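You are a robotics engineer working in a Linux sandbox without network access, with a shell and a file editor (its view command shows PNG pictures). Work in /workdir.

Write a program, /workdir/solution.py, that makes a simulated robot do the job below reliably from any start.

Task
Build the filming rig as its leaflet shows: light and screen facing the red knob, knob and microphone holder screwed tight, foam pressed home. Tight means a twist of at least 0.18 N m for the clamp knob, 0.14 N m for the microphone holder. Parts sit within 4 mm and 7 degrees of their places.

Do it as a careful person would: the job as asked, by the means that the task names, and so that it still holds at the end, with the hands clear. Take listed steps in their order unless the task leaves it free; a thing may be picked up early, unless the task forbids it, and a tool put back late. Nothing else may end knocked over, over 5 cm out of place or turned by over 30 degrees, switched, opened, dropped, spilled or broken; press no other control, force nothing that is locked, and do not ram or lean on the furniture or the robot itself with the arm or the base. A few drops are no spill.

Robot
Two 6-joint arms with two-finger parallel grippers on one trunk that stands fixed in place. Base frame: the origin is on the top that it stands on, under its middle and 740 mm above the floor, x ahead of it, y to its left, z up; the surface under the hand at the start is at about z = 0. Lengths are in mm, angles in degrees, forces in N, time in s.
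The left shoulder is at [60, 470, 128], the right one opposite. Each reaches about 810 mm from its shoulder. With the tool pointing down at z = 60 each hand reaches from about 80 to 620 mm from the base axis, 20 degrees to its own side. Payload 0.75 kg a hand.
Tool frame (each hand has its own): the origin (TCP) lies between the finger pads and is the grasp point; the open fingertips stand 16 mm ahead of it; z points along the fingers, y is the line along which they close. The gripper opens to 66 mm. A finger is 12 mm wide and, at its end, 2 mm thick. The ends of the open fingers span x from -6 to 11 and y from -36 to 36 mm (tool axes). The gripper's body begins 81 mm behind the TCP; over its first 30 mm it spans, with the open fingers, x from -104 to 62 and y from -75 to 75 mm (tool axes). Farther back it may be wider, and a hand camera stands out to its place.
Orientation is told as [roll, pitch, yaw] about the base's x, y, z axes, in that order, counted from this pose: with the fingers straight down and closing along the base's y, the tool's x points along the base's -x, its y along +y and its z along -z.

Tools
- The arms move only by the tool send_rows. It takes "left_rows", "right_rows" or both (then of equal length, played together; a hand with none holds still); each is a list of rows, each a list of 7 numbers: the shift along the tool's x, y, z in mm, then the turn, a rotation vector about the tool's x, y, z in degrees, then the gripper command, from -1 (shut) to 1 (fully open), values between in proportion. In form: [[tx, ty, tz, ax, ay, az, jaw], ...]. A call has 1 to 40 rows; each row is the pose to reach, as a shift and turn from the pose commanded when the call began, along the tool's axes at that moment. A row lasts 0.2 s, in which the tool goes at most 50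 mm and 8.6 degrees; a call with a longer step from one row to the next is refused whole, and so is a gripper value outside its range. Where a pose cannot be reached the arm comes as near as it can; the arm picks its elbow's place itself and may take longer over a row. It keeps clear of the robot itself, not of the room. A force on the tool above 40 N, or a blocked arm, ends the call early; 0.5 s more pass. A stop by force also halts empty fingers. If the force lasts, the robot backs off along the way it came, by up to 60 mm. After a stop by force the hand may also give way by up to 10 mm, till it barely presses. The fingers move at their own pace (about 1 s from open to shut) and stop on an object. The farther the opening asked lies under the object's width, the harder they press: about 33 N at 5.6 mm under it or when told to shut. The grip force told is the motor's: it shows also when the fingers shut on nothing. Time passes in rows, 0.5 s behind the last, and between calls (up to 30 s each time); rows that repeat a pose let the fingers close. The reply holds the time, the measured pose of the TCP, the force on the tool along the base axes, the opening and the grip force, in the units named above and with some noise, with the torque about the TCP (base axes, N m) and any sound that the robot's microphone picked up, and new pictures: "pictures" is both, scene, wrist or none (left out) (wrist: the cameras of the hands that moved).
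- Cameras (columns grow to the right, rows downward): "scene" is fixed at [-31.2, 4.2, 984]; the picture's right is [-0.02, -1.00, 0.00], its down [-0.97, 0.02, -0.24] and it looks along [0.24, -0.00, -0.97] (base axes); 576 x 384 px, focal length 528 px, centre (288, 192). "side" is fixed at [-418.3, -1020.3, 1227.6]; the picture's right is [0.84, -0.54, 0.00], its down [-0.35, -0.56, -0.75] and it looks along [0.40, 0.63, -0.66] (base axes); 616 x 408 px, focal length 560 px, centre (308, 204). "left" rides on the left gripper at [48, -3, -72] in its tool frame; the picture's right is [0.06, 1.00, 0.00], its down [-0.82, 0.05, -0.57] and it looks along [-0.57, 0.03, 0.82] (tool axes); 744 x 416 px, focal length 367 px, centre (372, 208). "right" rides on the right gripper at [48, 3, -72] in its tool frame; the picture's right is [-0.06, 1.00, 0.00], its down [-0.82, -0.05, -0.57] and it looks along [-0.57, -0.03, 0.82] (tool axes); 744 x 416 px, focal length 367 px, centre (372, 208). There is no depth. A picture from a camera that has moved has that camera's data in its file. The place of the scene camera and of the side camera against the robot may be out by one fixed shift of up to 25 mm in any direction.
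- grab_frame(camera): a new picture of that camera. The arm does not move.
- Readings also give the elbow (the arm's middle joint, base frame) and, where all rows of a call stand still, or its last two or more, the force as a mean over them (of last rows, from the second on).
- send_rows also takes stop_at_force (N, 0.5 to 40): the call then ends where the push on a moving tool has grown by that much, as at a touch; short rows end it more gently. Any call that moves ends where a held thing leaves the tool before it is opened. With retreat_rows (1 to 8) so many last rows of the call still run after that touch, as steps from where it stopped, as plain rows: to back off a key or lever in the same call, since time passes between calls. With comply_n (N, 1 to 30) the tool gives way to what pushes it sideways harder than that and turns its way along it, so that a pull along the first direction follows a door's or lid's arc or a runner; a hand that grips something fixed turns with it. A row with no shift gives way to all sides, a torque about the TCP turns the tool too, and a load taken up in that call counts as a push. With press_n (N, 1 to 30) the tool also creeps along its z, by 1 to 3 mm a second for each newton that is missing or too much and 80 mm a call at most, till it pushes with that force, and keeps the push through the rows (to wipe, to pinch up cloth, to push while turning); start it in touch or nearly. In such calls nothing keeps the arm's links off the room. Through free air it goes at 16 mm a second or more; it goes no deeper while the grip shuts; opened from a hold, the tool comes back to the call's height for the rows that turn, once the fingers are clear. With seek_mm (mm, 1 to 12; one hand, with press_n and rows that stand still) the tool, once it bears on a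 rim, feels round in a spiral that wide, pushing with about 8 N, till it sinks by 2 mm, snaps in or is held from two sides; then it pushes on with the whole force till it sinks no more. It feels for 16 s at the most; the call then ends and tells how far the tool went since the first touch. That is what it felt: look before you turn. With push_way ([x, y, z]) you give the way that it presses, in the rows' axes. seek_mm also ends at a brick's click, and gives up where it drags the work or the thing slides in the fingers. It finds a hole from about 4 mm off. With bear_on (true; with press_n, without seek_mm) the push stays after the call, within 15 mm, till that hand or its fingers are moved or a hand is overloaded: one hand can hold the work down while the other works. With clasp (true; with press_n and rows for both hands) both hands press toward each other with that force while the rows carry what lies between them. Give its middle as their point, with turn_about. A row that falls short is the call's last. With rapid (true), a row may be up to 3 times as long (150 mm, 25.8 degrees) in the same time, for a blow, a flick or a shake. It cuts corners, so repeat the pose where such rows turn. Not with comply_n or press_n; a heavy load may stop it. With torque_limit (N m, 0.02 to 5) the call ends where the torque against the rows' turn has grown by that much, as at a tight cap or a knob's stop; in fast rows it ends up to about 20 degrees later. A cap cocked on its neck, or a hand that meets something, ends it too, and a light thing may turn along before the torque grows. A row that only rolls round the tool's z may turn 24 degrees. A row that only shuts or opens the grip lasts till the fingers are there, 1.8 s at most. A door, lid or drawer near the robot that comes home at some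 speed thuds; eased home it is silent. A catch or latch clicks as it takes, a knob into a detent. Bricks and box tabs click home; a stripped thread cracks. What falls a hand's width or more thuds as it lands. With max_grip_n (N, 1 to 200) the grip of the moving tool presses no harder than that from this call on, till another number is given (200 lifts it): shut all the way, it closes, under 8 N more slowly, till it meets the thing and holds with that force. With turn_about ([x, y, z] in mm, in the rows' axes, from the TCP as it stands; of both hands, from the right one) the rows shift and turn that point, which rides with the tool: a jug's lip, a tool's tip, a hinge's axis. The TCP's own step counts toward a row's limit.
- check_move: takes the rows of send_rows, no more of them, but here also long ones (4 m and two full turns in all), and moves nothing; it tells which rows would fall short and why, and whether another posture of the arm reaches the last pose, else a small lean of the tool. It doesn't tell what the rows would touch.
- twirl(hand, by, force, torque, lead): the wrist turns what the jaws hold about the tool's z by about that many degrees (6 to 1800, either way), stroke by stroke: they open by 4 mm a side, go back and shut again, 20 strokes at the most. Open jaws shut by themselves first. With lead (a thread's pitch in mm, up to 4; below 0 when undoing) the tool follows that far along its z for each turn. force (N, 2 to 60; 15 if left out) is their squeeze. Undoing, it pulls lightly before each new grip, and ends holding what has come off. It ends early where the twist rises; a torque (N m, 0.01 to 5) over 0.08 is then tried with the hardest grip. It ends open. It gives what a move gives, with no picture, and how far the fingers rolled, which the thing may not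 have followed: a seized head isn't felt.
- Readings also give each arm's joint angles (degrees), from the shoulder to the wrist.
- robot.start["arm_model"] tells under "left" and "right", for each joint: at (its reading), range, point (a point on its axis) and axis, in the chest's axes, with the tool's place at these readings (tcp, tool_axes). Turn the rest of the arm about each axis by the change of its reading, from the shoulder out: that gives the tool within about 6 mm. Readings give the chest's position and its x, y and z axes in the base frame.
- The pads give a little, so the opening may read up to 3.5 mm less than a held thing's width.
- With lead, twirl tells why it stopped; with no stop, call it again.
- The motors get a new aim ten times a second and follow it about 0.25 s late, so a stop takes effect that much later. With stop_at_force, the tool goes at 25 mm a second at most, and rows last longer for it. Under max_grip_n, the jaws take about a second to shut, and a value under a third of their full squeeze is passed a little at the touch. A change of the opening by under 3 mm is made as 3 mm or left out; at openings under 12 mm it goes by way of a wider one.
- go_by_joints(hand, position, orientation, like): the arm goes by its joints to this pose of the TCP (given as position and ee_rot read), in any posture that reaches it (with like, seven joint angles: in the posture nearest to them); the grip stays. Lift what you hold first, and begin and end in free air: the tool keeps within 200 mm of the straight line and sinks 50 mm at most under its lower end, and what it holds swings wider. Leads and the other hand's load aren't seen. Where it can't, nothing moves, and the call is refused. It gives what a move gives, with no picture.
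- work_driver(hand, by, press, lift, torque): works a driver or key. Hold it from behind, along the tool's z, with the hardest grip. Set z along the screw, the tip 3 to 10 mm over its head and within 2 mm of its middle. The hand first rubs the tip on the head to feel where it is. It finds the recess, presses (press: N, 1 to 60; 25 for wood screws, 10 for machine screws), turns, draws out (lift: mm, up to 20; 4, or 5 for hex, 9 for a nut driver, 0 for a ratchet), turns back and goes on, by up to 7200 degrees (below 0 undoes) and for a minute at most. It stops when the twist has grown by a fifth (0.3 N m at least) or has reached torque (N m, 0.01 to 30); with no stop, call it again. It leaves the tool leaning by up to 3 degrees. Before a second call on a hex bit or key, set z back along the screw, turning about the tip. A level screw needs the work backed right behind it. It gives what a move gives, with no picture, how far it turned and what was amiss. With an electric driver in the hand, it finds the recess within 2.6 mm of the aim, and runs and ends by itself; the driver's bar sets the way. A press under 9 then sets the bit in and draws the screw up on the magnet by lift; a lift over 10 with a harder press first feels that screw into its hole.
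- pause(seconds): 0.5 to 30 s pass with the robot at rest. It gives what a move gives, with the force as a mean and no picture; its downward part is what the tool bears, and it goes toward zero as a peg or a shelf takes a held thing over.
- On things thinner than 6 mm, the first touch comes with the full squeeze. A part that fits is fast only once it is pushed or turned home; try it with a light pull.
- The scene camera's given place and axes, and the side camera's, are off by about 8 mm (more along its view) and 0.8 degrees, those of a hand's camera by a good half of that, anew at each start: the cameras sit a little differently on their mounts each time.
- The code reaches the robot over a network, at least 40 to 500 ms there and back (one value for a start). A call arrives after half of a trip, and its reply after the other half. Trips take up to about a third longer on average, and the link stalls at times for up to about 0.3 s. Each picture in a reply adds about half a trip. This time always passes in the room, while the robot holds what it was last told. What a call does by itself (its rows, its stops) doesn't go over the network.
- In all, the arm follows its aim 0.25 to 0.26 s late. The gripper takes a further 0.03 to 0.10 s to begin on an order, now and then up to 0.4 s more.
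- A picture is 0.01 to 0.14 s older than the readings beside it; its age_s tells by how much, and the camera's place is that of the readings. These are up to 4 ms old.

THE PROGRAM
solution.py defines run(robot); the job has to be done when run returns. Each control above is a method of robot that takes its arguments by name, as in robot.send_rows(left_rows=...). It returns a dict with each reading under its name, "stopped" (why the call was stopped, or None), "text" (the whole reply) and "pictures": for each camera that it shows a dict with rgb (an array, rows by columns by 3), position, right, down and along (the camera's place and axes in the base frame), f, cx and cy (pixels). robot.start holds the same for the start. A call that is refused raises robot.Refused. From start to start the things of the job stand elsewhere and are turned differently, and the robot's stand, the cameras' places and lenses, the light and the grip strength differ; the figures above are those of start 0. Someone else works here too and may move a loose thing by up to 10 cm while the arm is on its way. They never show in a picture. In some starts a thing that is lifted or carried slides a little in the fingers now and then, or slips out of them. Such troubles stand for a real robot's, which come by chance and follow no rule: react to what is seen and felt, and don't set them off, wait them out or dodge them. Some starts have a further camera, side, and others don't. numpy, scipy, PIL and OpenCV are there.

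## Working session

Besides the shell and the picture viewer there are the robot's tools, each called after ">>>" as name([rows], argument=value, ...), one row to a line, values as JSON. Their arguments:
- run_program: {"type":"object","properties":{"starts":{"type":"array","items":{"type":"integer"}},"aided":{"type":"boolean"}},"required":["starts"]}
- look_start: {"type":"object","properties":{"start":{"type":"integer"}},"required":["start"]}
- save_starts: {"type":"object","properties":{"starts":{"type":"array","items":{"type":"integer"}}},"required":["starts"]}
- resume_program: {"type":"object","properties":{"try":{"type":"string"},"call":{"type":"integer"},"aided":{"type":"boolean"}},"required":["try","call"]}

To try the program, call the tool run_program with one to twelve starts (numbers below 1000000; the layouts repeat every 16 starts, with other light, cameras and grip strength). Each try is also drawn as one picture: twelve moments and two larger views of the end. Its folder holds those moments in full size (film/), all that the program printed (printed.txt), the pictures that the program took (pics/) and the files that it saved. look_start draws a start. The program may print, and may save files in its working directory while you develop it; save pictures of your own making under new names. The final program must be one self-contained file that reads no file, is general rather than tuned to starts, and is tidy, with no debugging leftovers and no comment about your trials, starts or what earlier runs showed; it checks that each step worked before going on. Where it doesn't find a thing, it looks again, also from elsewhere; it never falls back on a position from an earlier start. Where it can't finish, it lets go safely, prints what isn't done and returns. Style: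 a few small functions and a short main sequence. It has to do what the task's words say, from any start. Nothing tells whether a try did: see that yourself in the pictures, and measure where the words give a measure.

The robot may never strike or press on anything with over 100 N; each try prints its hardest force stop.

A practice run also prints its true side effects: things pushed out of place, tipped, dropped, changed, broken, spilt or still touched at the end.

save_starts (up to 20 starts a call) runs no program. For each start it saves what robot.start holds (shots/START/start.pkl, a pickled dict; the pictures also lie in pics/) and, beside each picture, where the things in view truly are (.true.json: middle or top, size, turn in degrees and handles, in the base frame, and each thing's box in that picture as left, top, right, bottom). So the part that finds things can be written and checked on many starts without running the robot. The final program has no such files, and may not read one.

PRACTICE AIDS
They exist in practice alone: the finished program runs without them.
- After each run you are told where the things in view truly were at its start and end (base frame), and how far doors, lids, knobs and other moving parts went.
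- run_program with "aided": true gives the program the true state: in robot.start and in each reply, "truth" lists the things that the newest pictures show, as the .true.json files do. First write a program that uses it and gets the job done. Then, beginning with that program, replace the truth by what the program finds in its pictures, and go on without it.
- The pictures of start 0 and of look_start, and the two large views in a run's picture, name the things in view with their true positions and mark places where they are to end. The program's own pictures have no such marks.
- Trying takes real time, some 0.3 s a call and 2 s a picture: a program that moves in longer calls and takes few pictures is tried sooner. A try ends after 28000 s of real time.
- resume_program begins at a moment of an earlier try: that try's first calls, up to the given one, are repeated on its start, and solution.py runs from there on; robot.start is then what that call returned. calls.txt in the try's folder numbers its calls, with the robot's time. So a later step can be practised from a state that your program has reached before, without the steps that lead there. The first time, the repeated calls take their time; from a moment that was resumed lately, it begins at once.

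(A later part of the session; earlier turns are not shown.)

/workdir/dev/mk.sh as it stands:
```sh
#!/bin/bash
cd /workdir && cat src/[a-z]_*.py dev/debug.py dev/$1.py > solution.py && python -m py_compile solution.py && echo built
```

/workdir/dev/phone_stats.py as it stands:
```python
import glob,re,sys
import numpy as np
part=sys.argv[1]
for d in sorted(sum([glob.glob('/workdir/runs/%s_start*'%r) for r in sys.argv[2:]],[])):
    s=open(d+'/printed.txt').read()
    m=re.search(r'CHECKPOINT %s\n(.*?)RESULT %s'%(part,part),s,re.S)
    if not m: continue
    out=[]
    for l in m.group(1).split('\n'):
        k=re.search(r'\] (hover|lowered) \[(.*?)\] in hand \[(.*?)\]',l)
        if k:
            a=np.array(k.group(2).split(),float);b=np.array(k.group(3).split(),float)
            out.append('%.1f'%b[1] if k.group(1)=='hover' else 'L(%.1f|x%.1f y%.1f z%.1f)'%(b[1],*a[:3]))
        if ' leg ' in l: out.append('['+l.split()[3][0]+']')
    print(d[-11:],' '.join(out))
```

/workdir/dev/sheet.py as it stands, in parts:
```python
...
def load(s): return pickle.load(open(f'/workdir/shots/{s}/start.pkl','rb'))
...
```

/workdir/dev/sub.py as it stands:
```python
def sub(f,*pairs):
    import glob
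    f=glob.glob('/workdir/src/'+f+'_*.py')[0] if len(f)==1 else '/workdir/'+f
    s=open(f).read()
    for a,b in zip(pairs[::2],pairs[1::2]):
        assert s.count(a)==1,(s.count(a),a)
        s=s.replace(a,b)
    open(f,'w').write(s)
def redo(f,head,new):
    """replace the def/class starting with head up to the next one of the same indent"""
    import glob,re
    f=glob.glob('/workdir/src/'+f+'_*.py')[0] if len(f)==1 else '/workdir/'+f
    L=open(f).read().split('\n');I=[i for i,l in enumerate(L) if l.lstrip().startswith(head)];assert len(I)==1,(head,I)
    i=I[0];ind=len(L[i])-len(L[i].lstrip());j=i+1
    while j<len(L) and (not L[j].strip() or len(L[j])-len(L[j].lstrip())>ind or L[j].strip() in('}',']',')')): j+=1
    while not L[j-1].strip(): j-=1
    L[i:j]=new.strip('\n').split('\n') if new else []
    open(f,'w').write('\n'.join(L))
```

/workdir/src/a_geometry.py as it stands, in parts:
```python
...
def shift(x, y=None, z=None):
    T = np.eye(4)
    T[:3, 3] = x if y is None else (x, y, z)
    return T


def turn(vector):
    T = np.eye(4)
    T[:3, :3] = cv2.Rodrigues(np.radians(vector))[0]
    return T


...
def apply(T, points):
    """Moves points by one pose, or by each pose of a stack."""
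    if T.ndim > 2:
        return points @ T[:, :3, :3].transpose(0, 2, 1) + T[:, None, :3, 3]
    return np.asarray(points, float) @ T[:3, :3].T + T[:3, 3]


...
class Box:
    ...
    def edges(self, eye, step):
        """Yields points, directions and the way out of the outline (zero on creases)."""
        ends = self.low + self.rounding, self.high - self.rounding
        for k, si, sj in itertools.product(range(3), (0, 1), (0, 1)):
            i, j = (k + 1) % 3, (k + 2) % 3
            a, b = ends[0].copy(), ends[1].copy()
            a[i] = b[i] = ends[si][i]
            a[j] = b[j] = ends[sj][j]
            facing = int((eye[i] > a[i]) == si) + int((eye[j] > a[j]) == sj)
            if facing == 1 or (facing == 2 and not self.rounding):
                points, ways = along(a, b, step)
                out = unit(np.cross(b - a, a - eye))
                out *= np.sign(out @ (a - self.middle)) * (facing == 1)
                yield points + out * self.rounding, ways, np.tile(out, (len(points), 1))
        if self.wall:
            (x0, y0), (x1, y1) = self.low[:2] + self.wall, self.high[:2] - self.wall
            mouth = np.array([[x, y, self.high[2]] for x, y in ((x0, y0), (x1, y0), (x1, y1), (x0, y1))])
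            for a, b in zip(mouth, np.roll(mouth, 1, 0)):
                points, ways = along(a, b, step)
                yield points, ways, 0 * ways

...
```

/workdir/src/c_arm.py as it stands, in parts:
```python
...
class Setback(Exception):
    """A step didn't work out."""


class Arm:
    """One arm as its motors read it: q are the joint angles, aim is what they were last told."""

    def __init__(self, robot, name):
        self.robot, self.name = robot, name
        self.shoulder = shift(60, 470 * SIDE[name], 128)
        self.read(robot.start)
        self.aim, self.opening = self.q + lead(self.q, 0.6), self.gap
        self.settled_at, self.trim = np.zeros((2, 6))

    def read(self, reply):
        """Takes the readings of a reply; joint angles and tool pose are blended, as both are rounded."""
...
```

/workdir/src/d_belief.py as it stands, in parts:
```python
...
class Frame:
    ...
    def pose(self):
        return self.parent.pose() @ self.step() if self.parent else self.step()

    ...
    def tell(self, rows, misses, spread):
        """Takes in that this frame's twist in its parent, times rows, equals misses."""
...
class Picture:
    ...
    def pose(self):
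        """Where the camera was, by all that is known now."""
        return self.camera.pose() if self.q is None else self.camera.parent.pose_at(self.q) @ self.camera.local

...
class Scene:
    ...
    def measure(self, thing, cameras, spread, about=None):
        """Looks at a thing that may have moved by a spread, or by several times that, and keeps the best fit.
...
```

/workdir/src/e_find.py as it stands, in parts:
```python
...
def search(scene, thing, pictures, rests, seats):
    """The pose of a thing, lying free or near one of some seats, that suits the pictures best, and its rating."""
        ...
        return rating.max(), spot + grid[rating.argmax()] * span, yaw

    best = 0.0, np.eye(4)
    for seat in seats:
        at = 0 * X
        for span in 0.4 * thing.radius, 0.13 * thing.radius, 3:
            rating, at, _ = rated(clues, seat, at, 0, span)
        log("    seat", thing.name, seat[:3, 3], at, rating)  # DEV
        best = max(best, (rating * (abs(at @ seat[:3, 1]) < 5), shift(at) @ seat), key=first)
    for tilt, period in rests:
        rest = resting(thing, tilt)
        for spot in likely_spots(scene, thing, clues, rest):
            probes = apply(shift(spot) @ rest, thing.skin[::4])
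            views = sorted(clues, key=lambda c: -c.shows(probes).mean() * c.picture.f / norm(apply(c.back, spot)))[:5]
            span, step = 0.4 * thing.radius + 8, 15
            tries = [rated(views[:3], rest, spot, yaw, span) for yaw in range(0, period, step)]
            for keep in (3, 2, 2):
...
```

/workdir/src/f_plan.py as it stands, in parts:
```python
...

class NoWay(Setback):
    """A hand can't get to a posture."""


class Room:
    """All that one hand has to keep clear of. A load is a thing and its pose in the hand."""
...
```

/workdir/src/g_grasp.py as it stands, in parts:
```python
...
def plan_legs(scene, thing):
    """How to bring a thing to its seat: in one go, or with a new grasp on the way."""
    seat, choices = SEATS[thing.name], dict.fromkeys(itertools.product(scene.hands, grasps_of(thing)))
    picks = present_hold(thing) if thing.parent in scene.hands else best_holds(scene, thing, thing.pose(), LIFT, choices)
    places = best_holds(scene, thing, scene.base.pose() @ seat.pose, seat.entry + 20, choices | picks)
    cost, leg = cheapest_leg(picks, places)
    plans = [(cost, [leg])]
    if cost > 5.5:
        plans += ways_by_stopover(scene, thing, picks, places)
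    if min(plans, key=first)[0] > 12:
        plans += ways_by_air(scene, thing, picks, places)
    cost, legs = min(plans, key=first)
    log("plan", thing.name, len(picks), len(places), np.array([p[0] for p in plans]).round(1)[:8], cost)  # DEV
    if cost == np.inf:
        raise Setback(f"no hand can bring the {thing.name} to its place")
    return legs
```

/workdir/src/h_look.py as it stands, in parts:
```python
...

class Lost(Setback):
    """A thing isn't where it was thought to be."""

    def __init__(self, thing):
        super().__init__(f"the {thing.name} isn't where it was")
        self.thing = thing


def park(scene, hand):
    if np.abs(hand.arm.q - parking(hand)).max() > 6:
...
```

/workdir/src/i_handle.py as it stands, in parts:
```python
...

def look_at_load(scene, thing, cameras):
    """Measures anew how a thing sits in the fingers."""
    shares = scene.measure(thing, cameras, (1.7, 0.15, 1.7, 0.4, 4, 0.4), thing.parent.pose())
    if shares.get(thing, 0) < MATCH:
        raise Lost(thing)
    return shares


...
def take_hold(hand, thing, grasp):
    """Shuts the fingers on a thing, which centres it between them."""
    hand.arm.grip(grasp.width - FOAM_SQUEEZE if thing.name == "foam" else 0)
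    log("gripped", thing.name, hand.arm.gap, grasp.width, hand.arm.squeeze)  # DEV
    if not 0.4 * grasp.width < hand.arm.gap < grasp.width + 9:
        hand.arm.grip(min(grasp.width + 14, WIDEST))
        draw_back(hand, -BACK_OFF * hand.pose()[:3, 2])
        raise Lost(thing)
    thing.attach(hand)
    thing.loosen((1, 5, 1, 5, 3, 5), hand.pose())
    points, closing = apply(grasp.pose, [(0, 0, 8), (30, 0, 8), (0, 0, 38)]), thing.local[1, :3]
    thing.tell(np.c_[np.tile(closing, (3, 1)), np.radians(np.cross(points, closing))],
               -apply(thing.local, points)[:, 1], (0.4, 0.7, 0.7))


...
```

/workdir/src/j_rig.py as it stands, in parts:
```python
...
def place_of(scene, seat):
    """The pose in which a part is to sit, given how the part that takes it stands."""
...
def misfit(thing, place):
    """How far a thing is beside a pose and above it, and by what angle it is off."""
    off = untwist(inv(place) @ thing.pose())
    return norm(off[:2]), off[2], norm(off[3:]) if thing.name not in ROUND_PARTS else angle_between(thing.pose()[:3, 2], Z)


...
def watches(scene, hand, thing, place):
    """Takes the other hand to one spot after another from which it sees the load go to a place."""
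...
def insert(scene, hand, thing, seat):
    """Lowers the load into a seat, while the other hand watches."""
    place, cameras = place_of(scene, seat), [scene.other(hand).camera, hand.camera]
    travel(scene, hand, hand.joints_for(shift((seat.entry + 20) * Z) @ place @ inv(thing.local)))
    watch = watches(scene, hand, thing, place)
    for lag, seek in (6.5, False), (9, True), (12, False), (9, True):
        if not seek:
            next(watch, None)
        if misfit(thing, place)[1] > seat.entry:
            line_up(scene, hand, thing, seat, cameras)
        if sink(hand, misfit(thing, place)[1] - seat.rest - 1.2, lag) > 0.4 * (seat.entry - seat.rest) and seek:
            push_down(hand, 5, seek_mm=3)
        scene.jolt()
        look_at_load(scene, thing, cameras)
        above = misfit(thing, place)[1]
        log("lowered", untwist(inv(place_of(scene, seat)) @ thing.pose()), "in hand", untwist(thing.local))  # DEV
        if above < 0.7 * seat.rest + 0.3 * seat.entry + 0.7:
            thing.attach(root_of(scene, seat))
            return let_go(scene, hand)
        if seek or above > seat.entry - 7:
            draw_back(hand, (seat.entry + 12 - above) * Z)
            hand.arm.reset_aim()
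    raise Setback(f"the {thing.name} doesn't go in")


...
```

```bash
cd /workdir; python - <<'E'
import json,glob
f=glob.glob('shots/*/pics/*scene.true.json')[:1] or glob.glob('shots/*/*scene.true.json')[:1]
d=json.load(open(f[0]))
d=d if isinstance(d,list) else d.get('things',d)
for t in d:
    if t['name'] in('phone','filming rig base'): print(t)
E
sed -n '/CHECKPOINT phone/,/RESULT phone/p' runs/038_start23/printed.txt | grep -v "pic \|trials\|settle" | cut -c1-170 | head -50
```

```text
{'name': 'filming rig base', 'centre': [375.0, -47.0, 22.0], 'size': [250.0, 160.0, 44.0], 'yaw': 92.0, 'tilt': 0, 'foot_top_z': [0.0, 44.0], 'box': [219, 130, 285, 229]}
{'name': 'phone', 'centre': [437.0, 236.0, 47.0], 'size': [144.0, 9.0, 70.0], 'yaw': -72.0, 'tilt': 0, 'foot_top_z': [12.0, 82.0], 'box': [206, 264, 229, 328]}
[433 1055s] CHECKPOINT phone
[433 1055s] plan phone 123 6 [inf inf 9.6] 9.59
[433 1055s] leg left [ -3.    0.   63.5 180.    0.    0. ] [411.15 234.64  12.  ]
[441 1078s] at grasp [-0.43  0.72  0.15 -0.06  0.33  0.25] [2.6 0.7 4.1]
[442 1080s] gripped phone 8.5 9 21.3
[444 1082s] lifted [ 1.02  0.35 -0.52  3.23 -0.55 -0.08] 8.5
[445 1092s] vantage right 4 1.24 [267.9  152.35 186.92]
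[449 1099s] hover [ 4.47  3.68 39.34 -0.09 -0.12  1.5 ] in hand [   3.35   -3.26   62.22 -176.85    0.07    0.34]
[457 1117s] hover [-1.65  0.18 21.48  0.15  1.62 -0.26] in hand [   2.12   -3.4    61.94 -176.76    0.02   -1.81]
[465 1134s] hover [-0.34 -0.19 21.96 -0.19  0.36  0.07] in hand [   1.89   -3.47   61.52 -176.77    0.03   -2.22]
[470 1143s]   sink 20.76 12.5 4.72 [ 2.  3.  9.  9. 16. 20.] 
[473 1144s] lowered [-1.45 -2.37 16.75 -0.94  0.02 -0.01] in hand [   2.37   -3.15   61.97 -177.06   -0.08   -0.85]
[477 1149s] hover [ 3.82  0.32 27.23 -0.92  0.36  0.78] in hand [   2.2    -3.19   61.8  -177.09   -0.08   -1.04]
[486 1167s] hover [ 0.67  0.2  19.94  0.07 -0.17  0.1 ] in hand [   2.35   -3.31   61.62 -177.02    0.03   -1.05]
[490 1174s]   sink 18.74 10.0 2.98 [ 1.  3.  7. 16. 20.] 
[494 1193s] lowered [-1.48 -0.36 17.34  0.08  0.12  0.2 ] in hand [   2.45   -3.74   60.05 -176.64    0.73   -0.78]
[496 1198s] vantage right 4 2.62 [402.52  58.13 163.36]
[500 1206s] hover [ 0.35 -5.23 19.84 -2.26 -1.43 -0.03] in hand [   1.8    -0.59   60.71 -179.38    0.55    0.63]
[504 1214s] hover [ 0.65 -0.1  21.87  0.33  0.19 -0.05] in hand [   2.85   -0.75   61.41 -179.11    0.24    0.51]
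[510 1224s]   sink 20.67 15.0 5.98 [ 3.  3.  6.  8. 16. 19. 23.] 
[513 1226s] lowered [ 1.29 -0.65 15.98 -0.15 -0.25  0.22] in hand [   4.21   -0.64   61.39 -179.16    0.19    2.11]
[517 1231s] hover [ 3.18  0.59 20.63  0.39 -0.97  0.16] in hand [   4.04   -0.65   61.35 -179.18    0.      1.77]
[524 1245s] hover [ 1.5  -0.35 20.51 -0.31 -0.77 -0.  ] in hand [   4.79   -0.29   60.9  -179.62    0.19    2.69]
[530 1257s] hover [ 0.41  0.19 22.21 -0.01 -0.33 -0.11] in hand [   4.7    -0.37   60.8  -179.54    0.14    2.98]
[534 1265s]   sink 21.01 10.0 5.73 [ 3.  2.  3. 10. 17.] 
[536 1275s] STOP send_rows stopped in row 12 (left hand): it sank and bears again, or is held from two sides; the commanded pose is now t
[538 1275s] lowered [ 4.02  2.54  1.   -0.44 -0.69  0.36] in hand [   6.46    0.02   59.8  -179.76    0.25    4.35]
[540 1282s] leg left [  64.35    0.     61.53   -0.   -150.     -0.  ] [266.67 -36.01  21.3 ]
[548 1306s] at grasp [ 0.31  1.    0.85  0.04 -0.04 -0.12] [2.  0.8 4.1]
[549 1308s] gripped phone 8.5 9 20.9
[551 1310s] lifted [ 0.99 -0.02 -0.59 -0.04  2.16 -0.08] 8.5
[553 1326s] vantage right 27 0.91 [ 261.19 -154.72  155.68]
[557 1330s] hover [ 2.06  3.51 49.19  0.5  -0.91  0.1 ] in hand [ 25.47  -0.    86.15  -0.14 150.42   0.05]
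[562 1340s] hover [ 0.2   0.27 34.91 -0.07  0.14  0.14] in hand [ 25.47  -0.02  86.17   0.03 150.3   -0.03]
[576 1361s]   sink 33.71 35.0 34.33 [2. 3. 2. 2. 3. 1. 3. 3. 3. 3. 3. 2. 3. 2. 3.] 
[578 1361s] lowered [-1.63  0.24  0.81  0.17 -0.37  0.38] in hand [ 25.05  -0.1   85.77   0.33 149.78  -0.14]
[582 1367s] inspect phone [-1.94  0.14  0.66 -0.11  0.08  0.24] [0.24 0.36 0.32 0.23 0.16 0.19]
[582 1367s] errors base [ 2. -3. -0.] crad [ 2. -4. -1.] knob [ 2. -3. -1.] hold [ 1. -2. -0.] post [ 1. -4. -1.] ring [ 1. -3. -1.] phon [ 1. -4. -0.] boar [ 5. -5.  0.]
[582 1367s] RESULT phone True
```

```bash
cd /workdir; python - <<'E'
import glob,re
import numpy as np
np.set_printoptions(precision=2,suppress=True,linewidth=200)
for part in 'cradle knob holder post ring phone microphone foam'.split():
    R=[]
    for d in sorted(glob.glob('runs/03[789]_start*')):
        s=open(d+'/printed.txt').read()
        m=re.search(r'CHECKPOINT %s\n(.*?)RESULT %s'%(part,part),s,re.S)
        if m: R+=[np.array(x.split(),float) for x in re.findall(r'lifted \[(.*?)\]',m.group(1))]
    R=np.array(R);print(part,len(R),'med',np.median(np.abs(R),0),'p90',np.percentile(np.abs(R),90,0))
E
for p in cradle post ring microphone; do echo $p; python dev/phone_stats.py $p 037 038 039 | sed 's/ -\?[0-9.]* / /g;s/ -\?[0-9.]* / /g;s/ -\?[0-9.]* / /g' | grep "L.*L"; done
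```

```text
cradle 25 med [0.64 0.03 0.57 0.13 0.18 0.13] p90 [1.07 0.1  1.28 0.55 0.48 0.21]
knob 24 med [0.67 0.08 0.42 0.28 0.38 0.14] p90 [1.03 0.16 1.08 0.69 2.99 0.22]
holder 24 med [1.08 0.11 1.23 0.17 1.26 0.22] p90 [1.91 0.26 2.88 0.4  2.42 0.68]
post 24 med [0.61 0.11 0.46 0.29 0.4  0.29] p90 [1.76 0.3  1.47 1.14 1.35 0.95]
ring 29 med [0.41 0.08 0.72 0.25 0.43 0.22] p90 [1.21 0.19 1.64 0.66 1.13 0.6 ]
phone 35 med [0.75 0.05 1.04 0.37 0.87 0.16] p90 [2.51 0.26 2.65 1.89 4.81 0.51]
microphone 26 med [0.35 0.1  1.   0.39 0.57 0.11] p90 [1.37 0.22 2.1  1.01 1.45 0.48]
foam 24 med [0.68 0.05 1.43 0.07 0.54 0.44] p90 [1.53 0.38 2.36 1.7  1.66 1.89]
cradle
038_start35 [r] L(59.2|x0.1 y-0.5 z16.0) L(59.1|x0.2 y-0.4 z-0.0)
038_start45 [r] L(-59.3|x-1.4 y1.8 z5.8) [r] L(-59.4|x0.6 y0.1 z-0.1)
post
/037_start7 [l] L(0.4|x-0.2 y-0.5 z18.5) L(0.4|x-0.0 y1.0 z2.2)
038_start47 [l] L(0.0|x0.7 y0.0 z26.2) L(-0.1|x0.2 y1.7 z-0.1)
ring
037_start19 [l] L(-0.2|x0.6 y0.1 z0.8) [l] L(1.3|x-0.1 y0.5 z5.3)
038_start27 [l] L(-1.5|x1.2 y0.5 z0.1) [l] L(-159.0|x0.8 y-0.1 z0.7)
038_start35 [l] L(-0.4|x1.0 y-0.1 z0.5) [l] L(1.3|x1.3 y-1.4 z1.6)
microphone
037_start17 [r] L(0.2|x0.3 y-0.5 z20.6) L(0.3|x-1.7 y-0.4 z1.2)
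```

```bash
cd /workdir; rm -rf src_bak3; cp -r src src_bak3; python - <<'E'
import sys;sys.path.insert(0,'dev')
from sub import *
sub('a',"facing = int((eye[i] > a[i]) == si) + int((eye[j] > a[j]) == sj)","facing = int(faces[si][i]) + int(faces[sj][j])",
 "        ends = self.low + self.rounding, self.high - self.rounding\n","        ends, faces = (self.low + self.rounding, self.high - self.rounding), (eye < self.low, eye > self.high)\n")
sub('h','''class Lost(Setback):
    """A thing isn't where it was thought to be."""

    def __init__(self, thing):
        super().__init__(f"the {thing.name} isn't where it was")
        self.thing = thing


''','')
sub('c','''    """A step didn't work out."""
''','''    """A step didn't work out."""


class NoWay(Setback):
    """A hand can't get to a posture."""


class Lost(Setback):
    """A thing has to be looked for again."""

    def __init__(self, thing, trouble="isn't where it was"):
        super().__init__(f"the {thing.name} {trouble}")
        self.thing = thing
''')
sub('f','''class NoWay(Setback):
    """A hand can't get to a posture."""


''','')
sub('g','''raise Setback(f"no hand can bring the {thing.name} to its place")''','''raise Lost(thing, "can't be brought to its place from where it seems to be")''')
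sub('e',"rating * (abs(at @ seat[:3, 1]) < 5)","rating * (1 if abs(at @ seat[:3, 1]) < 5 else 0.85)")
sub('i','''def look_at_load(scene, thing, cameras):
    """Measures anew how a thing sits in the fingers."""
    shares = scene.measure(thing, cameras, (1.7, 0.15, 1.7, 0.4, 4, 0.4), thing.parent.pose())
''','''def play(thing):
    """By about how many degrees a thing may tip against the pads; the phone's faces lie flat on them."""
    return 0.4 if thing.name == "phone" else 1.5


def look_at_load(scene, thing, cameras):
    """Measures anew how a thing sits in the fingers."""
    tip = 0.27 * play(thing)
    shares = scene.measure(thing, cameras, (1.7, 0.37 * tip, 1.7, tip, 4, tip), thing.parent.pose())
''',
'''    points, closing = apply(grasp.pose, [(0, 0, 8), (30, 0, 8), (0, 0, 38)]), thing.local[1, :3]
    thing.tell(np.c_[np.tile(closing, (3, 1)), np.radians(np.cross(points, closing))],
               -apply(thing.local, points)[:, 1], (0.4, 0.7, 0.7))
''','''    points, closing = apply(grasp.pose, [(0, 0, 8), (114, 0, 8), (0, 0, 122)]), thing.local[1, :3]
    thing.tell(np.c_[np.tile(closing, (3, 1)), np.radians(np.cross(points, closing))],
               -apply(thing.local, points)[:, 1], (0.35, 2 * play(thing), 2 * play(thing)))
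''')
sub('j','''        above = misfit(thing, place)[1]
''','''        beside, above, _ = misfit(thing, place_of(scene, seat))
''','''        if above < 0.7 * seat.rest + 0.3 * seat.entry + 0.7:
''','''        if beside < 8 and above < 0.7 * seat.rest + 0.3 * seat.entry + 0.7:
''','''        if seek or above > seat.entry - 7:
            draw_back''','''        on_lip = seat.host == "cradle" and above < seat.entry - 7
        seat = seat._replace(pose=seat.pose @ shift(1.5 * on_lip * Y))
        if seek or on_lip or beside > 4 or above > seat.entry - 7:
            draw_back''',
'''    """Lowers the load into a seat, while the other hand watches."""''','''    """Lowers the load into a seat while the other hand watches. Caught on the cradle's low lip, it aims farther back."""''')
E
awk 'length>125 && !/# DEV$/' src/*.py; dev/mk.sh r1
```

```text
        return np.array([turn(Z * a) @ flip for a in (0, 90, 180, 270) for flip in (np.eye(4), shift(95 * Z) @ turn(180 * X))])
built
```

```bash
cd /workdir; python - <<'E'
import sys;sys.path.insert(0,'dev')
from sub import *
sub('g','''        return np.array([turn(Z * a) @ flip for a in (0, 90, 180, 270) for flip in (np.eye(4), shift(95 * Z) @ turn(180 * X))])
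''','''        flips = np.eye(4), shift(95 * Z) @ turn(180 * X)
        return np.array([turn(Z * a) @ flip for a in (0, 90, 180, 270) for flip in flips])
''')
E
dev/mk.sh r1
```

```text
built
```

>>> run_program(starts=[23,26,47,32,97,98,99,100,101,102,104,105], aided=true)

```text
start 23: the program ran to its end; ended at 1552 s after 662 calls; force stops 0; side effects: none; picture: runs/040_start23/film.png
truly, at the start (base frame, mm): filming rig base middle [234.0, -31.0, 22.0], turned 176.0 degrees; square post middle [364.0, 168.0, 60.0], turned -69.0 degrees; ring light middle [468.0, 260.0, 104.0], turned -69.0 degrees; phone cradle middle [305.0, -421.0, 17.0], turned 46.0 degrees; phone middle [407.0, 237.0, 47.0], turned -69.0 degrees; microphone middle [229.0, 204.0, 45.0], turned 3.0 degrees; clamp knob middle [108.0, -256.0, 13.0], turned 178.0 degrees; microphone holder middle [385.0, -171.0, 14.0], turned -50.0 degrees; foam cover middle [415.0, -313.0, 21.0], turned -145.0 degrees; parts board middle [407.0, 237.0, 20.0], turned -69.0 degrees; leaflet middle [601.0, -126.0, 133.0], turned -92.0 degrees
truly, at the end (base frame, mm): filming rig base middle [234.0, -30.0, 22.0], turned 176.0 degrees; square post middle [260.0, -80.0, 64.0], turned 175.0 degrees; ring light middle [261.0, -80.0, 175.0], turned 175.0 degrees; phone cradle middle [266.0, -5.0, 33.0], turned 176.0 degrees; phone middle [265.0, -33.0, 57.0], turned 176.0 degrees; microphone middle [143.0, -24.0, 101.0], turned -122.0 degrees; clamp knob middle [268.0, 20.0, 35.0], turned -61.0 degrees; microphone holder middle [142.0, -24.0, 48.0], turned -60.0 degrees; foam cover middle [143.0, -24.0, 139.0], turned -1.0 degrees; parts board middle [401.0, 237.0,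 20.0], turned -69.0 degrees; label feeder middle [260.0, 808.0, 38.0], turned -90.0 degrees

start 26: the program ran to its end; ended at 1323 s after 560 calls; force stops 0; side effects: none; picture: runs/040_start26/film.png
truly, at the start (base frame, mm): filming rig base middle [288.0, -129.0, 22.0], turned -31.0 degrees; square post middle [279.0, 87.0, 60.0], turned -61.0 degrees; ring light middle [369.0, 193.0, 104.0], turned -61.0 degrees; phone cradle middle [276.0, -388.0, 17.0], turned -66.0 degrees; phone middle [312.0, 162.0, 47.0], turned -61.0 degrees; microphone middle [532.0, 236.0, 45.0], turned 21.0 degrees; clamp knob middle [473.0, -86.0, 13.0], turned -141.0 degrees; microphone holder middle [365.0, -473.0, 14.0], turned 65.0 degrees; foam cover middle [433.0, -310.0, 21.0], turned -63.0 degrees; parts board middle [312.0, 162.0, 20.0], turned -61.0 degrees; leaflet middle [631.0, -183.0, 133.0], turned -89.0 degrees
truly, at the end (base frame, mm): filming rig base middle [288.0, -129.0, 22.0], turned -31.0 degrees; square post middle [287.0, -73.0, 64.0], turned -121.0 degrees; ring light middle [286.0, -73.0, 175.0], turned -31.0 degrees; phone cradle middle [247.0, -139.0, 33.0], turned -31.0 degrees; phone middle [261.0, -114.0, 57.0], turned -31.0 degrees; microphone middle [367.0, -176.0, 101.0], turned 169.0 degrees; clamp knob middle [235.0, -158.0, 35.0], turned -57.0 degrees; microphone holder middle [367.0, -176.0, 48.0], turned 155.0 degrees; foam cover middle [367.0, -176.0, 139.0], turned -126.0 degrees; label feeder middle [260.0, 808.0, 38.0], turned -90.0 degrees

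start 47: the program ran to its end; ended at 1321 s after 621 calls; force stops 0; side effects: none; picture: runs/040_start47/film.png
truly, at the start (base frame, mm): filming rig base middle [271.0, -26.0, 22.0], turned 175.0 degrees; square post middle [195.0, 182.0, 60.0], turned -110.0 degrees; ring light middle [334.0, 183.0, 104.0], turned -110.0 degrees; phone cradle middle [424.0, -405.0, 17.0], turned -110.0 degrees; phone middle [273.0, 206.0, 47.0], turned -110.0 degrees; microphone middle [212.0, 104.0, 45.0], turned -145.0 degrees; clamp knob middle [402.0, -206.0, 13.0], turned 122.0 degrees; microphone holder middle [358.0, -285.0, 14.0], turned 58.0 degrees; foam cover middle [293.0, -189.0, 21.0], turned 103.0 degrees; parts board middle [273.0, 206.0, 20.0], turned -110.0 degrees; leaflet middle [626.0, -193.0, 133.0], turned -92.0 degrees
truly, at the end (base frame, mm): filming rig base middle [271.0, -26.0, 22.0], turned 175.0 degrees; square post middle [296.0, -77.0, 64.0], turned 175.0 degrees; ring light middle [296.0, -77.0, 175.0], turned 175.0 degrees; phone cradle middle [303.0, 1.0, 33.0], turned 175.0 degrees; phone middle [301.0, -28.0, 57.0], turned 175.0 degrees; microphone middle [179.0, -18.0, 101.0], turned -45.0 degrees; clamp knob middle [305.0, 23.0, 35.0], turned -25.0 degrees; microphone holder middle [179.0, -18.0, 48.0], turned -28.0 degrees; foam cover middle [179.0, -18.0, 139.0], turned -97.0 degrees; parts board middle [273.0, 206.0, 20.0], turned -110.0 degrees

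start 32: the program ran to its end; ended at 1267 s after 586 calls; force stops 0; side effects: none; picture: runs/040_start32/film.png
truly, at the start (base frame, mm): filming rig base middle [272.0, -69.0, 22.0], turned 179.0 degrees; square post middle [181.0, 113.0, 60.0], turned -56.0 degrees; ring light middle [261.0, 227.0, 104.0], turned -56.0 degrees; phone cradle middle [43.0, -121.0, 17.0], turned -34.0 degrees; phone middle [208.0, 191.0, 47.0], turned -56.0 degrees; microphone middle [277.0, 94.0, 45.0], turned -21.0 degrees; clamp knob middle [281.0, -249.0, 13.0], turned 106.0 degrees; microphone holder middle [147.0, -244.0, 14.0], turned -112.0 degrees; foam cover middle [369.0, -291.0, 21.0], turned -9.0 degrees; leaflet middle [525.0, -94.0, 133.0], turned -89.0 degrees; parts board middle [208.0, 191.0, 20.0], turned -56.0 degrees
truly, at the end (base frame, mm): filming rig base middle [271.0, -68.0, 22.0], turned 179.0 degrees; square post middle [300.0, -117.0, 64.0], turned -91.0 degrees; ring light middle [300.0, -117.0, 175.0], turned 179.0 degrees; phone cradle middle [302.0, -39.0, 33.0], turned 179.0 degrees; phone middle [301.0, -67.0, 57.0], turned 179.0 degrees; microphone middle [180.0, -66.0, 101.0], turned -83.0 degrees; clamp knob middle [302.0, -17.0, 35.0], turned -95.0 degrees; microphone holder middle [179.0, -67.0, 48.0], turned -53.0 degrees; foam cover middle [180.0, -66.0, 139.0], turned 135.0 degrees; parts board middle [208.0, 191.0, 20.0], turned -56.0 degrees; label feeder middle [160.0, 808.0, 38.0], turned -90.0 degrees

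start 97: the program ran to its end; ended at 1366 s after 578 calls; force stops 0; side effects: none; picture: runs/040_start97/film.png
truly, at the start (base frame, mm): filming rig base middle [328.0, -37.0, 22.0], turned -80.0 degrees; square post middle [304.0, 176.0, 60.0], turned -90.0 degrees; ring light middle [434.0, 226.0, 104.0], turned -90.0 degrees; phone cradle middle [214.0, -368.0, 17.0], turned -113.0 degrees; phone middle [369.0, 226.0, 47.0], turned -90.0 degrees; microphone middle [211.0, 200.0, 45.0], turned -52.0 degrees; clamp knob middle [478.0, -185.0, 13.0], turned -105.0 degrees; microphone holder middle [309.0, -279.0, 14.0], turned 2.0 degrees; foam cover middle [173.0, -195.0, 21.0], turned 72.0 degrees; parts board middle [369.0, 226.0, 20.0], turned -90.0 degrees; leaflet middle [616.0, -215.0, 133.0], turned -89.0 degrees
truly, at the end (base frame, mm): filming rig base middle [328.0, -37.0, 22.0], turned -80.0 degrees; square post middle [371.0, 0.0, 64.0], turned -170.0 degrees; ring light middle [371.0, 1.0, 175.0], turned -80.0 degrees; phone cradle middle [294.0, -13.0, 33.0], turned -81.0 degrees; phone middle [323.0, -10.0, 57.0], turned -80.0 degrees; microphone middle [344.0, -127.0, 101.0], turned -4.0 degrees; clamp knob middle [272.0, -16.0, 35.0], turned -58.0 degrees; microphone holder middle [344.0, -128.0, 48.0], turned -66.0 degrees; foam cover middle [344.0, -127.0, 139.0], turned 14.0 degrees; parts board middle [369.0, 226.0, 20.0], turned -90.0 degrees; label feeder middle [260.0, 808.0, 38.0], turned -90.0 degrees

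start 98: the program ran to its end; ended at 1357 s after 593 calls; force stops 0; side effects: none; picture: runs/040_start98/film.png
truly, at the start (base frame, mm): filming rig base middle [212.0, -42.0, 22.0], turned -2.0 degrees; square post middle [261.0, 107.0, 60.0], turned -83.0 degrees; ring light middle [384.0, 172.0, 104.0], turned -83.0 degrees; phone cradle middle [439.0, -15.0, 17.0], turned -10.0 degrees; phone middle [320.0, 164.0, 47.0], turned -83.0 degrees; microphone middle [198.0, 269.0, 45.0], turned 75.0 degrees; clamp knob middle [402.0, -123.0, 13.0], turned 176.0 degrees; microphone holder middle [423.0, -282.0, 14.0], turned 118.0 degrees; foam cover middle [246.0, -198.0, 21.0], turned 3.0 degrees; parts board middle [320.0, 164.0, 20.0], turned -83.0 degrees; leaflet middle [618.0, -152.0, 133.0], turned -88.0 degrees
truly, at the end (base frame, mm): filming rig base middle [212.0, -42.0, 22.0], turned -2.0 degrees; square post middle [184.0, 7.0, 64.0], turned -92.0 degrees; ring light middle [185.0, 7.0, 175.0], turned -2.0 degrees; phone cradle middle [181.0, -71.0, 33.0], turned -1.0 degrees; phone middle [183.0, -42.0, 57.0], turned -2.0 degrees; microphone middle [304.0, -46.0, 101.0], turned -92.0 degrees; clamp knob middle [180.0, -93.0, 35.0], turned -104.0 degrees; microphone holder middle [304.0, -46.0, 48.0], turned -57.0 degrees; foam cover middle [304.0, -46.0, 139.0], turned -119.0 degrees

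start 99: the program ran to its end; ended at 1572 s after 704 calls; force stops 0; side effects: none; picture: runs/040_start99/film.png
truly, at the start (base frame, mm): filming rig base middle [375.0, -47.0, 22.0], turned 92.0 degrees; square post middle [391.0, 168.0, 60.0], turned -72.0 degrees; ring light middle [499.0, 256.0, 104.0], turned -72.0 degrees; phone cradle middle [299.0, -250.0, 17.0], turned -154.0 degrees; phone middle [437.0, 236.0, 47.0], turned -72.0 degrees; microphone middle [202.0, 245.0, 45.0], turned 104.0 degrees; clamp knob middle [109.0, -232.0, 13.0], turned 163.0 degrees; microphone holder middle [244.0, 61.0, 14.0], turned 54.0 degrees; foam cover middle [391.0, -248.0, 21.0], turned -143.0 degrees; parts board middle [437.0, 236.0, 20.0], turned -72.0 degrees; leaflet middle [628.0, -158.0, 133.0], turned -89.0 degrees
truly, at the end (base frame, mm): filming rig base middle [376.0, -47.0, 22.0], turned 92.0 degrees; square post middle [329.0, -79.0, 64.0], turned -178.0 degrees; ring light middle [329.0, -79.0, 175.0], turned 92.0 degrees; phone cradle middle [406.0, -75.0, 33.0], turned 92.0 degrees; phone middle [378.0, -78.0, 57.0], turned 93.0 degrees; microphone middle [372.0, 44.0, 101.0], turned -59.0 degrees; clamp knob middle [429.0, -75.0, 35.0], turned -97.0 degrees; microphone holder middle [372.0, 45.0, 48.0], turned -178.0 degrees; foam cover middle [372.0, 44.0, 139.0], turned 95.0 degrees; label feeder middle [260.0, 808.0, 38.0], turned -90.0 degrees; parts board middle [441.0, 237.0, 20.0], turned -72.0 degrees

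start 100: the program ran to its end; ended at 1789 s after 664 calls; force stops 0; side effects: none; picture: runs/040_start100/film.png
truly, at the start (base frame, mm): filming rig base middle [328.0, 12.0, 22.0], turned -179.0 degrees; square post middle [380.0, 169.0, 60.0], turned -88.0 degrees; ring light middle [509.0, 223.0, 104.0], turned -88.0 degrees; phone cradle middle [239.0, -198.0, 17.0], turned -128.0 degrees; phone middle [444.0, 221.0, 47.0], turned -88.0 degrees; microphone middle [223.0, 194.0, 45.0], turned 148.0 degrees; clamp knob middle [319.0, -350.0, 13.0], turned 63.0 degrees; microphone holder middle [380.0, -164.0, 14.0], turned 93.0 degrees; foam cover middle [426.0, -287.0, 21.0], turned 131.0 degrees; parts board middle [444.0, 221.0, 20.0], turned -88.0 degrees; leaflet middle [612.0, -156.0, 133.0], turned -96.0 degrees
truly, at the end (base frame, mm): filming rig base middle [328.0, 12.0, 22.0], turned -179.0 degrees; square post middle [358.0, -36.0, 64.0], turned -89.0 degrees; ring light middle [358.0, -36.0, 175.0], turned -179.0 degrees; phone cradle middle [357.0, 42.0, 33.0], turned -179.0 degrees; phone middle [357.0, 13.0, 57.0], turned -180.0 degrees; microphone middle [236.0, 11.0, 101.0], turned 103.0 degrees; clamp knob middle [357.0, 64.0, 35.0], turned -61.0 degrees; microphone holder middle [236.0, 11.0, 48.0], turned -73.0 degrees; foam cover middle [236.0, 11.0, 139.0], turned -76.0 degrees; parts board middle [444.0, 220.0, 20.0], turned -89.0 degrees

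start 101: the program ran to its end; ended at 2724 s after 914 calls; force stops 0; side effects: none; picture: runs/040_start101/film.png
truly, at the start (base frame, mm): filming rig base middle [244.0, -46.0, 22.0], turned -17.0 degrees; square post middle [395.0, 157.0, 60.0], turned -76.0 degrees; ring light middle [510.0, 236.0, 104.0], turned -76.0 degrees; phone cradle middle [335.0, -429.0, 17.0], turned 73.0 degrees; phone middle [446.0, 220.0, 47.0], turned -76.0 degrees; microphone middle [209.0, 176.0, 45.0], turned -174.0 degrees; clamp knob middle [199.0, -340.0, 13.0], turned -170.0 degrees; microphone holder middle [445.0, -130.0, 14.0], turned 45.0 degrees; foam cover middle [431.0, -383.0, 21.0], turned -78.0 degrees; parts board middle [446.0, 220.0, 20.0], turned -76.0 degrees; leaflet middle [618.0, -175.0, 133.0], turned -90.0 degrees
truly, at the end (base frame, mm): filming rig base middle [245.0, -46.0, 22.0], turned -16.0 degrees; square post middle [229.0, 8.0, 64.0], turned -106.0 degrees; ring light middle [229.0, 8.0, 175.0], turned -17.0 degrees; phone cradle middle [208.0, -66.0, 33.0], turned -16.0 degrees; phone middle [417.0, 107.0, 27.0], turned -84.0 degrees; microphone middle [209.0, 176.0, 45.0], turned -174.0 degrees; clamp knob middle [201.0, -88.0, 35.0], turned 122.0 degrees; microphone holder middle [333.0, -72.0, 48.0], turned -64.0 degrees; foam cover middle [431.0, -383.0, 21.0], turned -78.0 degrees; label feeder middle [260.0, 808.0, 38.0], turned -90.0 degrees; parts board middle [447.0, 221.0, 20.0], turned -77.0 degrees

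start 102: the program ran to its end; ended at 1217 s after 573 calls; force stops 0; side effects: none; picture: runs/040_start102/film.png
truly, at the start (base frame, mm): filming rig base middle [188.0, -101.0, 22.0], turned -64.0 degrees; square post middle [385.0, 166.0, 60.0], turned -61.0 degrees; ring light middle [475.0, 272.0, 104.0], turned -61.0 degrees; phone cradle middle [456.0, 30.0, 17.0], turned 57.0 degrees; phone middle [418.0, 241.0, 47.0], turned -61.0 degrees; microphone middle [244.0, 254.0, 45.0], turned 5.0 degrees; clamp knob middle [326.0, -414.0, 13.0], turned 54.0 degrees; microphone holder middle [392.0, -71.0, 14.0], turned 97.0 degrees; foam cover middle [196.0, -296.0, 21.0], turned 85.0 degrees; parts board middle [418.0, 241.0, 20.0], turned -61.0 degrees; leaflet middle [628.0, -160.0, 133.0], turned -87.0 degrees
truly, at the end (base frame, mm): filming rig base middle [189.0, -102.0, 22.0], turned -64.0 degrees; square post middle [219.0, -54.0, 64.0], turned -154.0 degrees; ring light middle [219.0, -54.0, 175.0], turned -64.0 degrees; phone cradle middle [149.0, -87.0, 33.0], turned -64.0 degrees; phone middle [175.0, -75.0, 57.0], turned -64.0 degrees; microphone middle [229.0, -184.0, 101.0], turned 60.0 degrees; clamp knob middle [129.0, -97.0, 35.0], turned -95.0 degrees; microphone holder middle [229.0, -184.0, 48.0], turned 164.0 degrees; foam cover middle [229.0, -184.0, 139.0], turned -3.0 degrees; parts board middle [418.0, 241.0, 20.0], turned -61.0 degrees

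start 104: the program ran to its end; ended at 1248 s after 570 calls; force stops 0; side effects: none; picture: runs/040_start104/film.png
truly, at the start (base frame, mm): filming rig base middle [211.0, -48.0, 22.0], turned 9.0 degrees; square post middle [218.0, 136.0, 60.0], turned -94.0 degrees; ring light middle [351.0, 177.0, 104.0], turned -94.0 degrees; phone cradle middle [146.0, -277.0, 17.0], turned -56.0 degrees; phone middle [287.0, 181.0, 47.0], turned -94.0 degrees; microphone middle [147.0, 112.0, 45.0], turned -156.0 degrees; clamp knob middle [366.0, -392.0, 13.0], turned -177.0 degrees; microphone holder middle [262.0, -262.0, 14.0], turned 103.0 degrees; foam cover middle [326.0, -269.0, 21.0], turned -4.0 degrees; parts board middle [287.0, 181.0, 20.0], turned -94.0 degrees; leaflet middle [528.0, -139.0, 133.0], turned -89.0 degrees
truly, at the end (base frame, mm): filming rig base middle [211.0, -49.0, 22.0], turned 8.0 degrees; square post middle [174.0, -6.0, 64.0], turned -82.0 degrees; ring light middle [173.0, -6.0, 175.0], turned 8.0 degrees; phone cradle middle [186.0, -82.0, 33.0], turned 8.0 degrees; phone middle [183.0, -54.0, 57.0], turned 9.0 degrees; microphone middle [302.0, -35.0, 101.0], turned -147.0 degrees; clamp knob middle [189.0, -105.0, 35.0], turned 109.0 degrees; microphone holder middle [302.0, -35.0, 48.0], turned -180.0 degrees; foam cover middle [302.0, -35.0, 139.0], turned -25.0 degrees; parts board middle [285.0, 182.0, 20.0], turned -94.0 degrees; label feeder middle [160.0, 808.0, 38.0], turned -90.0 degrees

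start 105: the program ran to its end; ended at 1281 s after 606 calls; force stops 0; side effects: none; picture: runs/040_start105/film.png
truly, at the start (base frame, mm): filming rig base middle [352.0, -18.0, 22.0], turned -96.0 degrees; square post middle [384.0, 221.0, 60.0], turned -105.0 degrees; ring light middle [523.0, 236.0, 104.0], turned -105.0 degrees; phone cradle middle [180.0, -127.0, 17.0], turned -162.0 degrees; phone middle [460.0, 253.0, 47.0], turned -105.0 degrees; microphone middle [511.0, 70.0, 45.0], turned 65.0 degrees; clamp knob middle [281.0, -371.0, 13.0], turned 63.0 degrees; microphone holder middle [308.0, -427.0, 14.0], turned 179.0 degrees; foam cover middle [375.0, -250.0, 21.0], turned -118.0 degrees; parts board middle [460.0, 253.0, 20.0], turned -105.0 degrees; leaflet middle [608.0, -236.0, 133.0], turned -86.0 degrees
truly, at the end (base frame, mm): filming rig base middle [352.0, -18.0, 22.0], turned -96.0 degrees; square post middle [402.0, 6.0, 64.0], turned 84.0 degrees; ring light middle [402.0, 6.0, 175.0], turned -96.0 degrees; phone cradle middle [327.0, 15.0, 33.0], turned -97.0 degrees; phone middle [354.0, 10.0, 57.0], turned -97.0 degrees; microphone middle [341.0, -110.0, 101.0], turned 133.0 degrees; clamp knob middle [303.0, 17.0, 35.0], turned -86.0 degrees; microphone holder middle [342.0, -110.0, 48.0], turned -179.0 degrees; foam cover middle [341.0, -110.0, 139.0], turned -37.0 degrees; parts board middle [460.0, 253.0, 20.0], turned -105.0 degrees
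```

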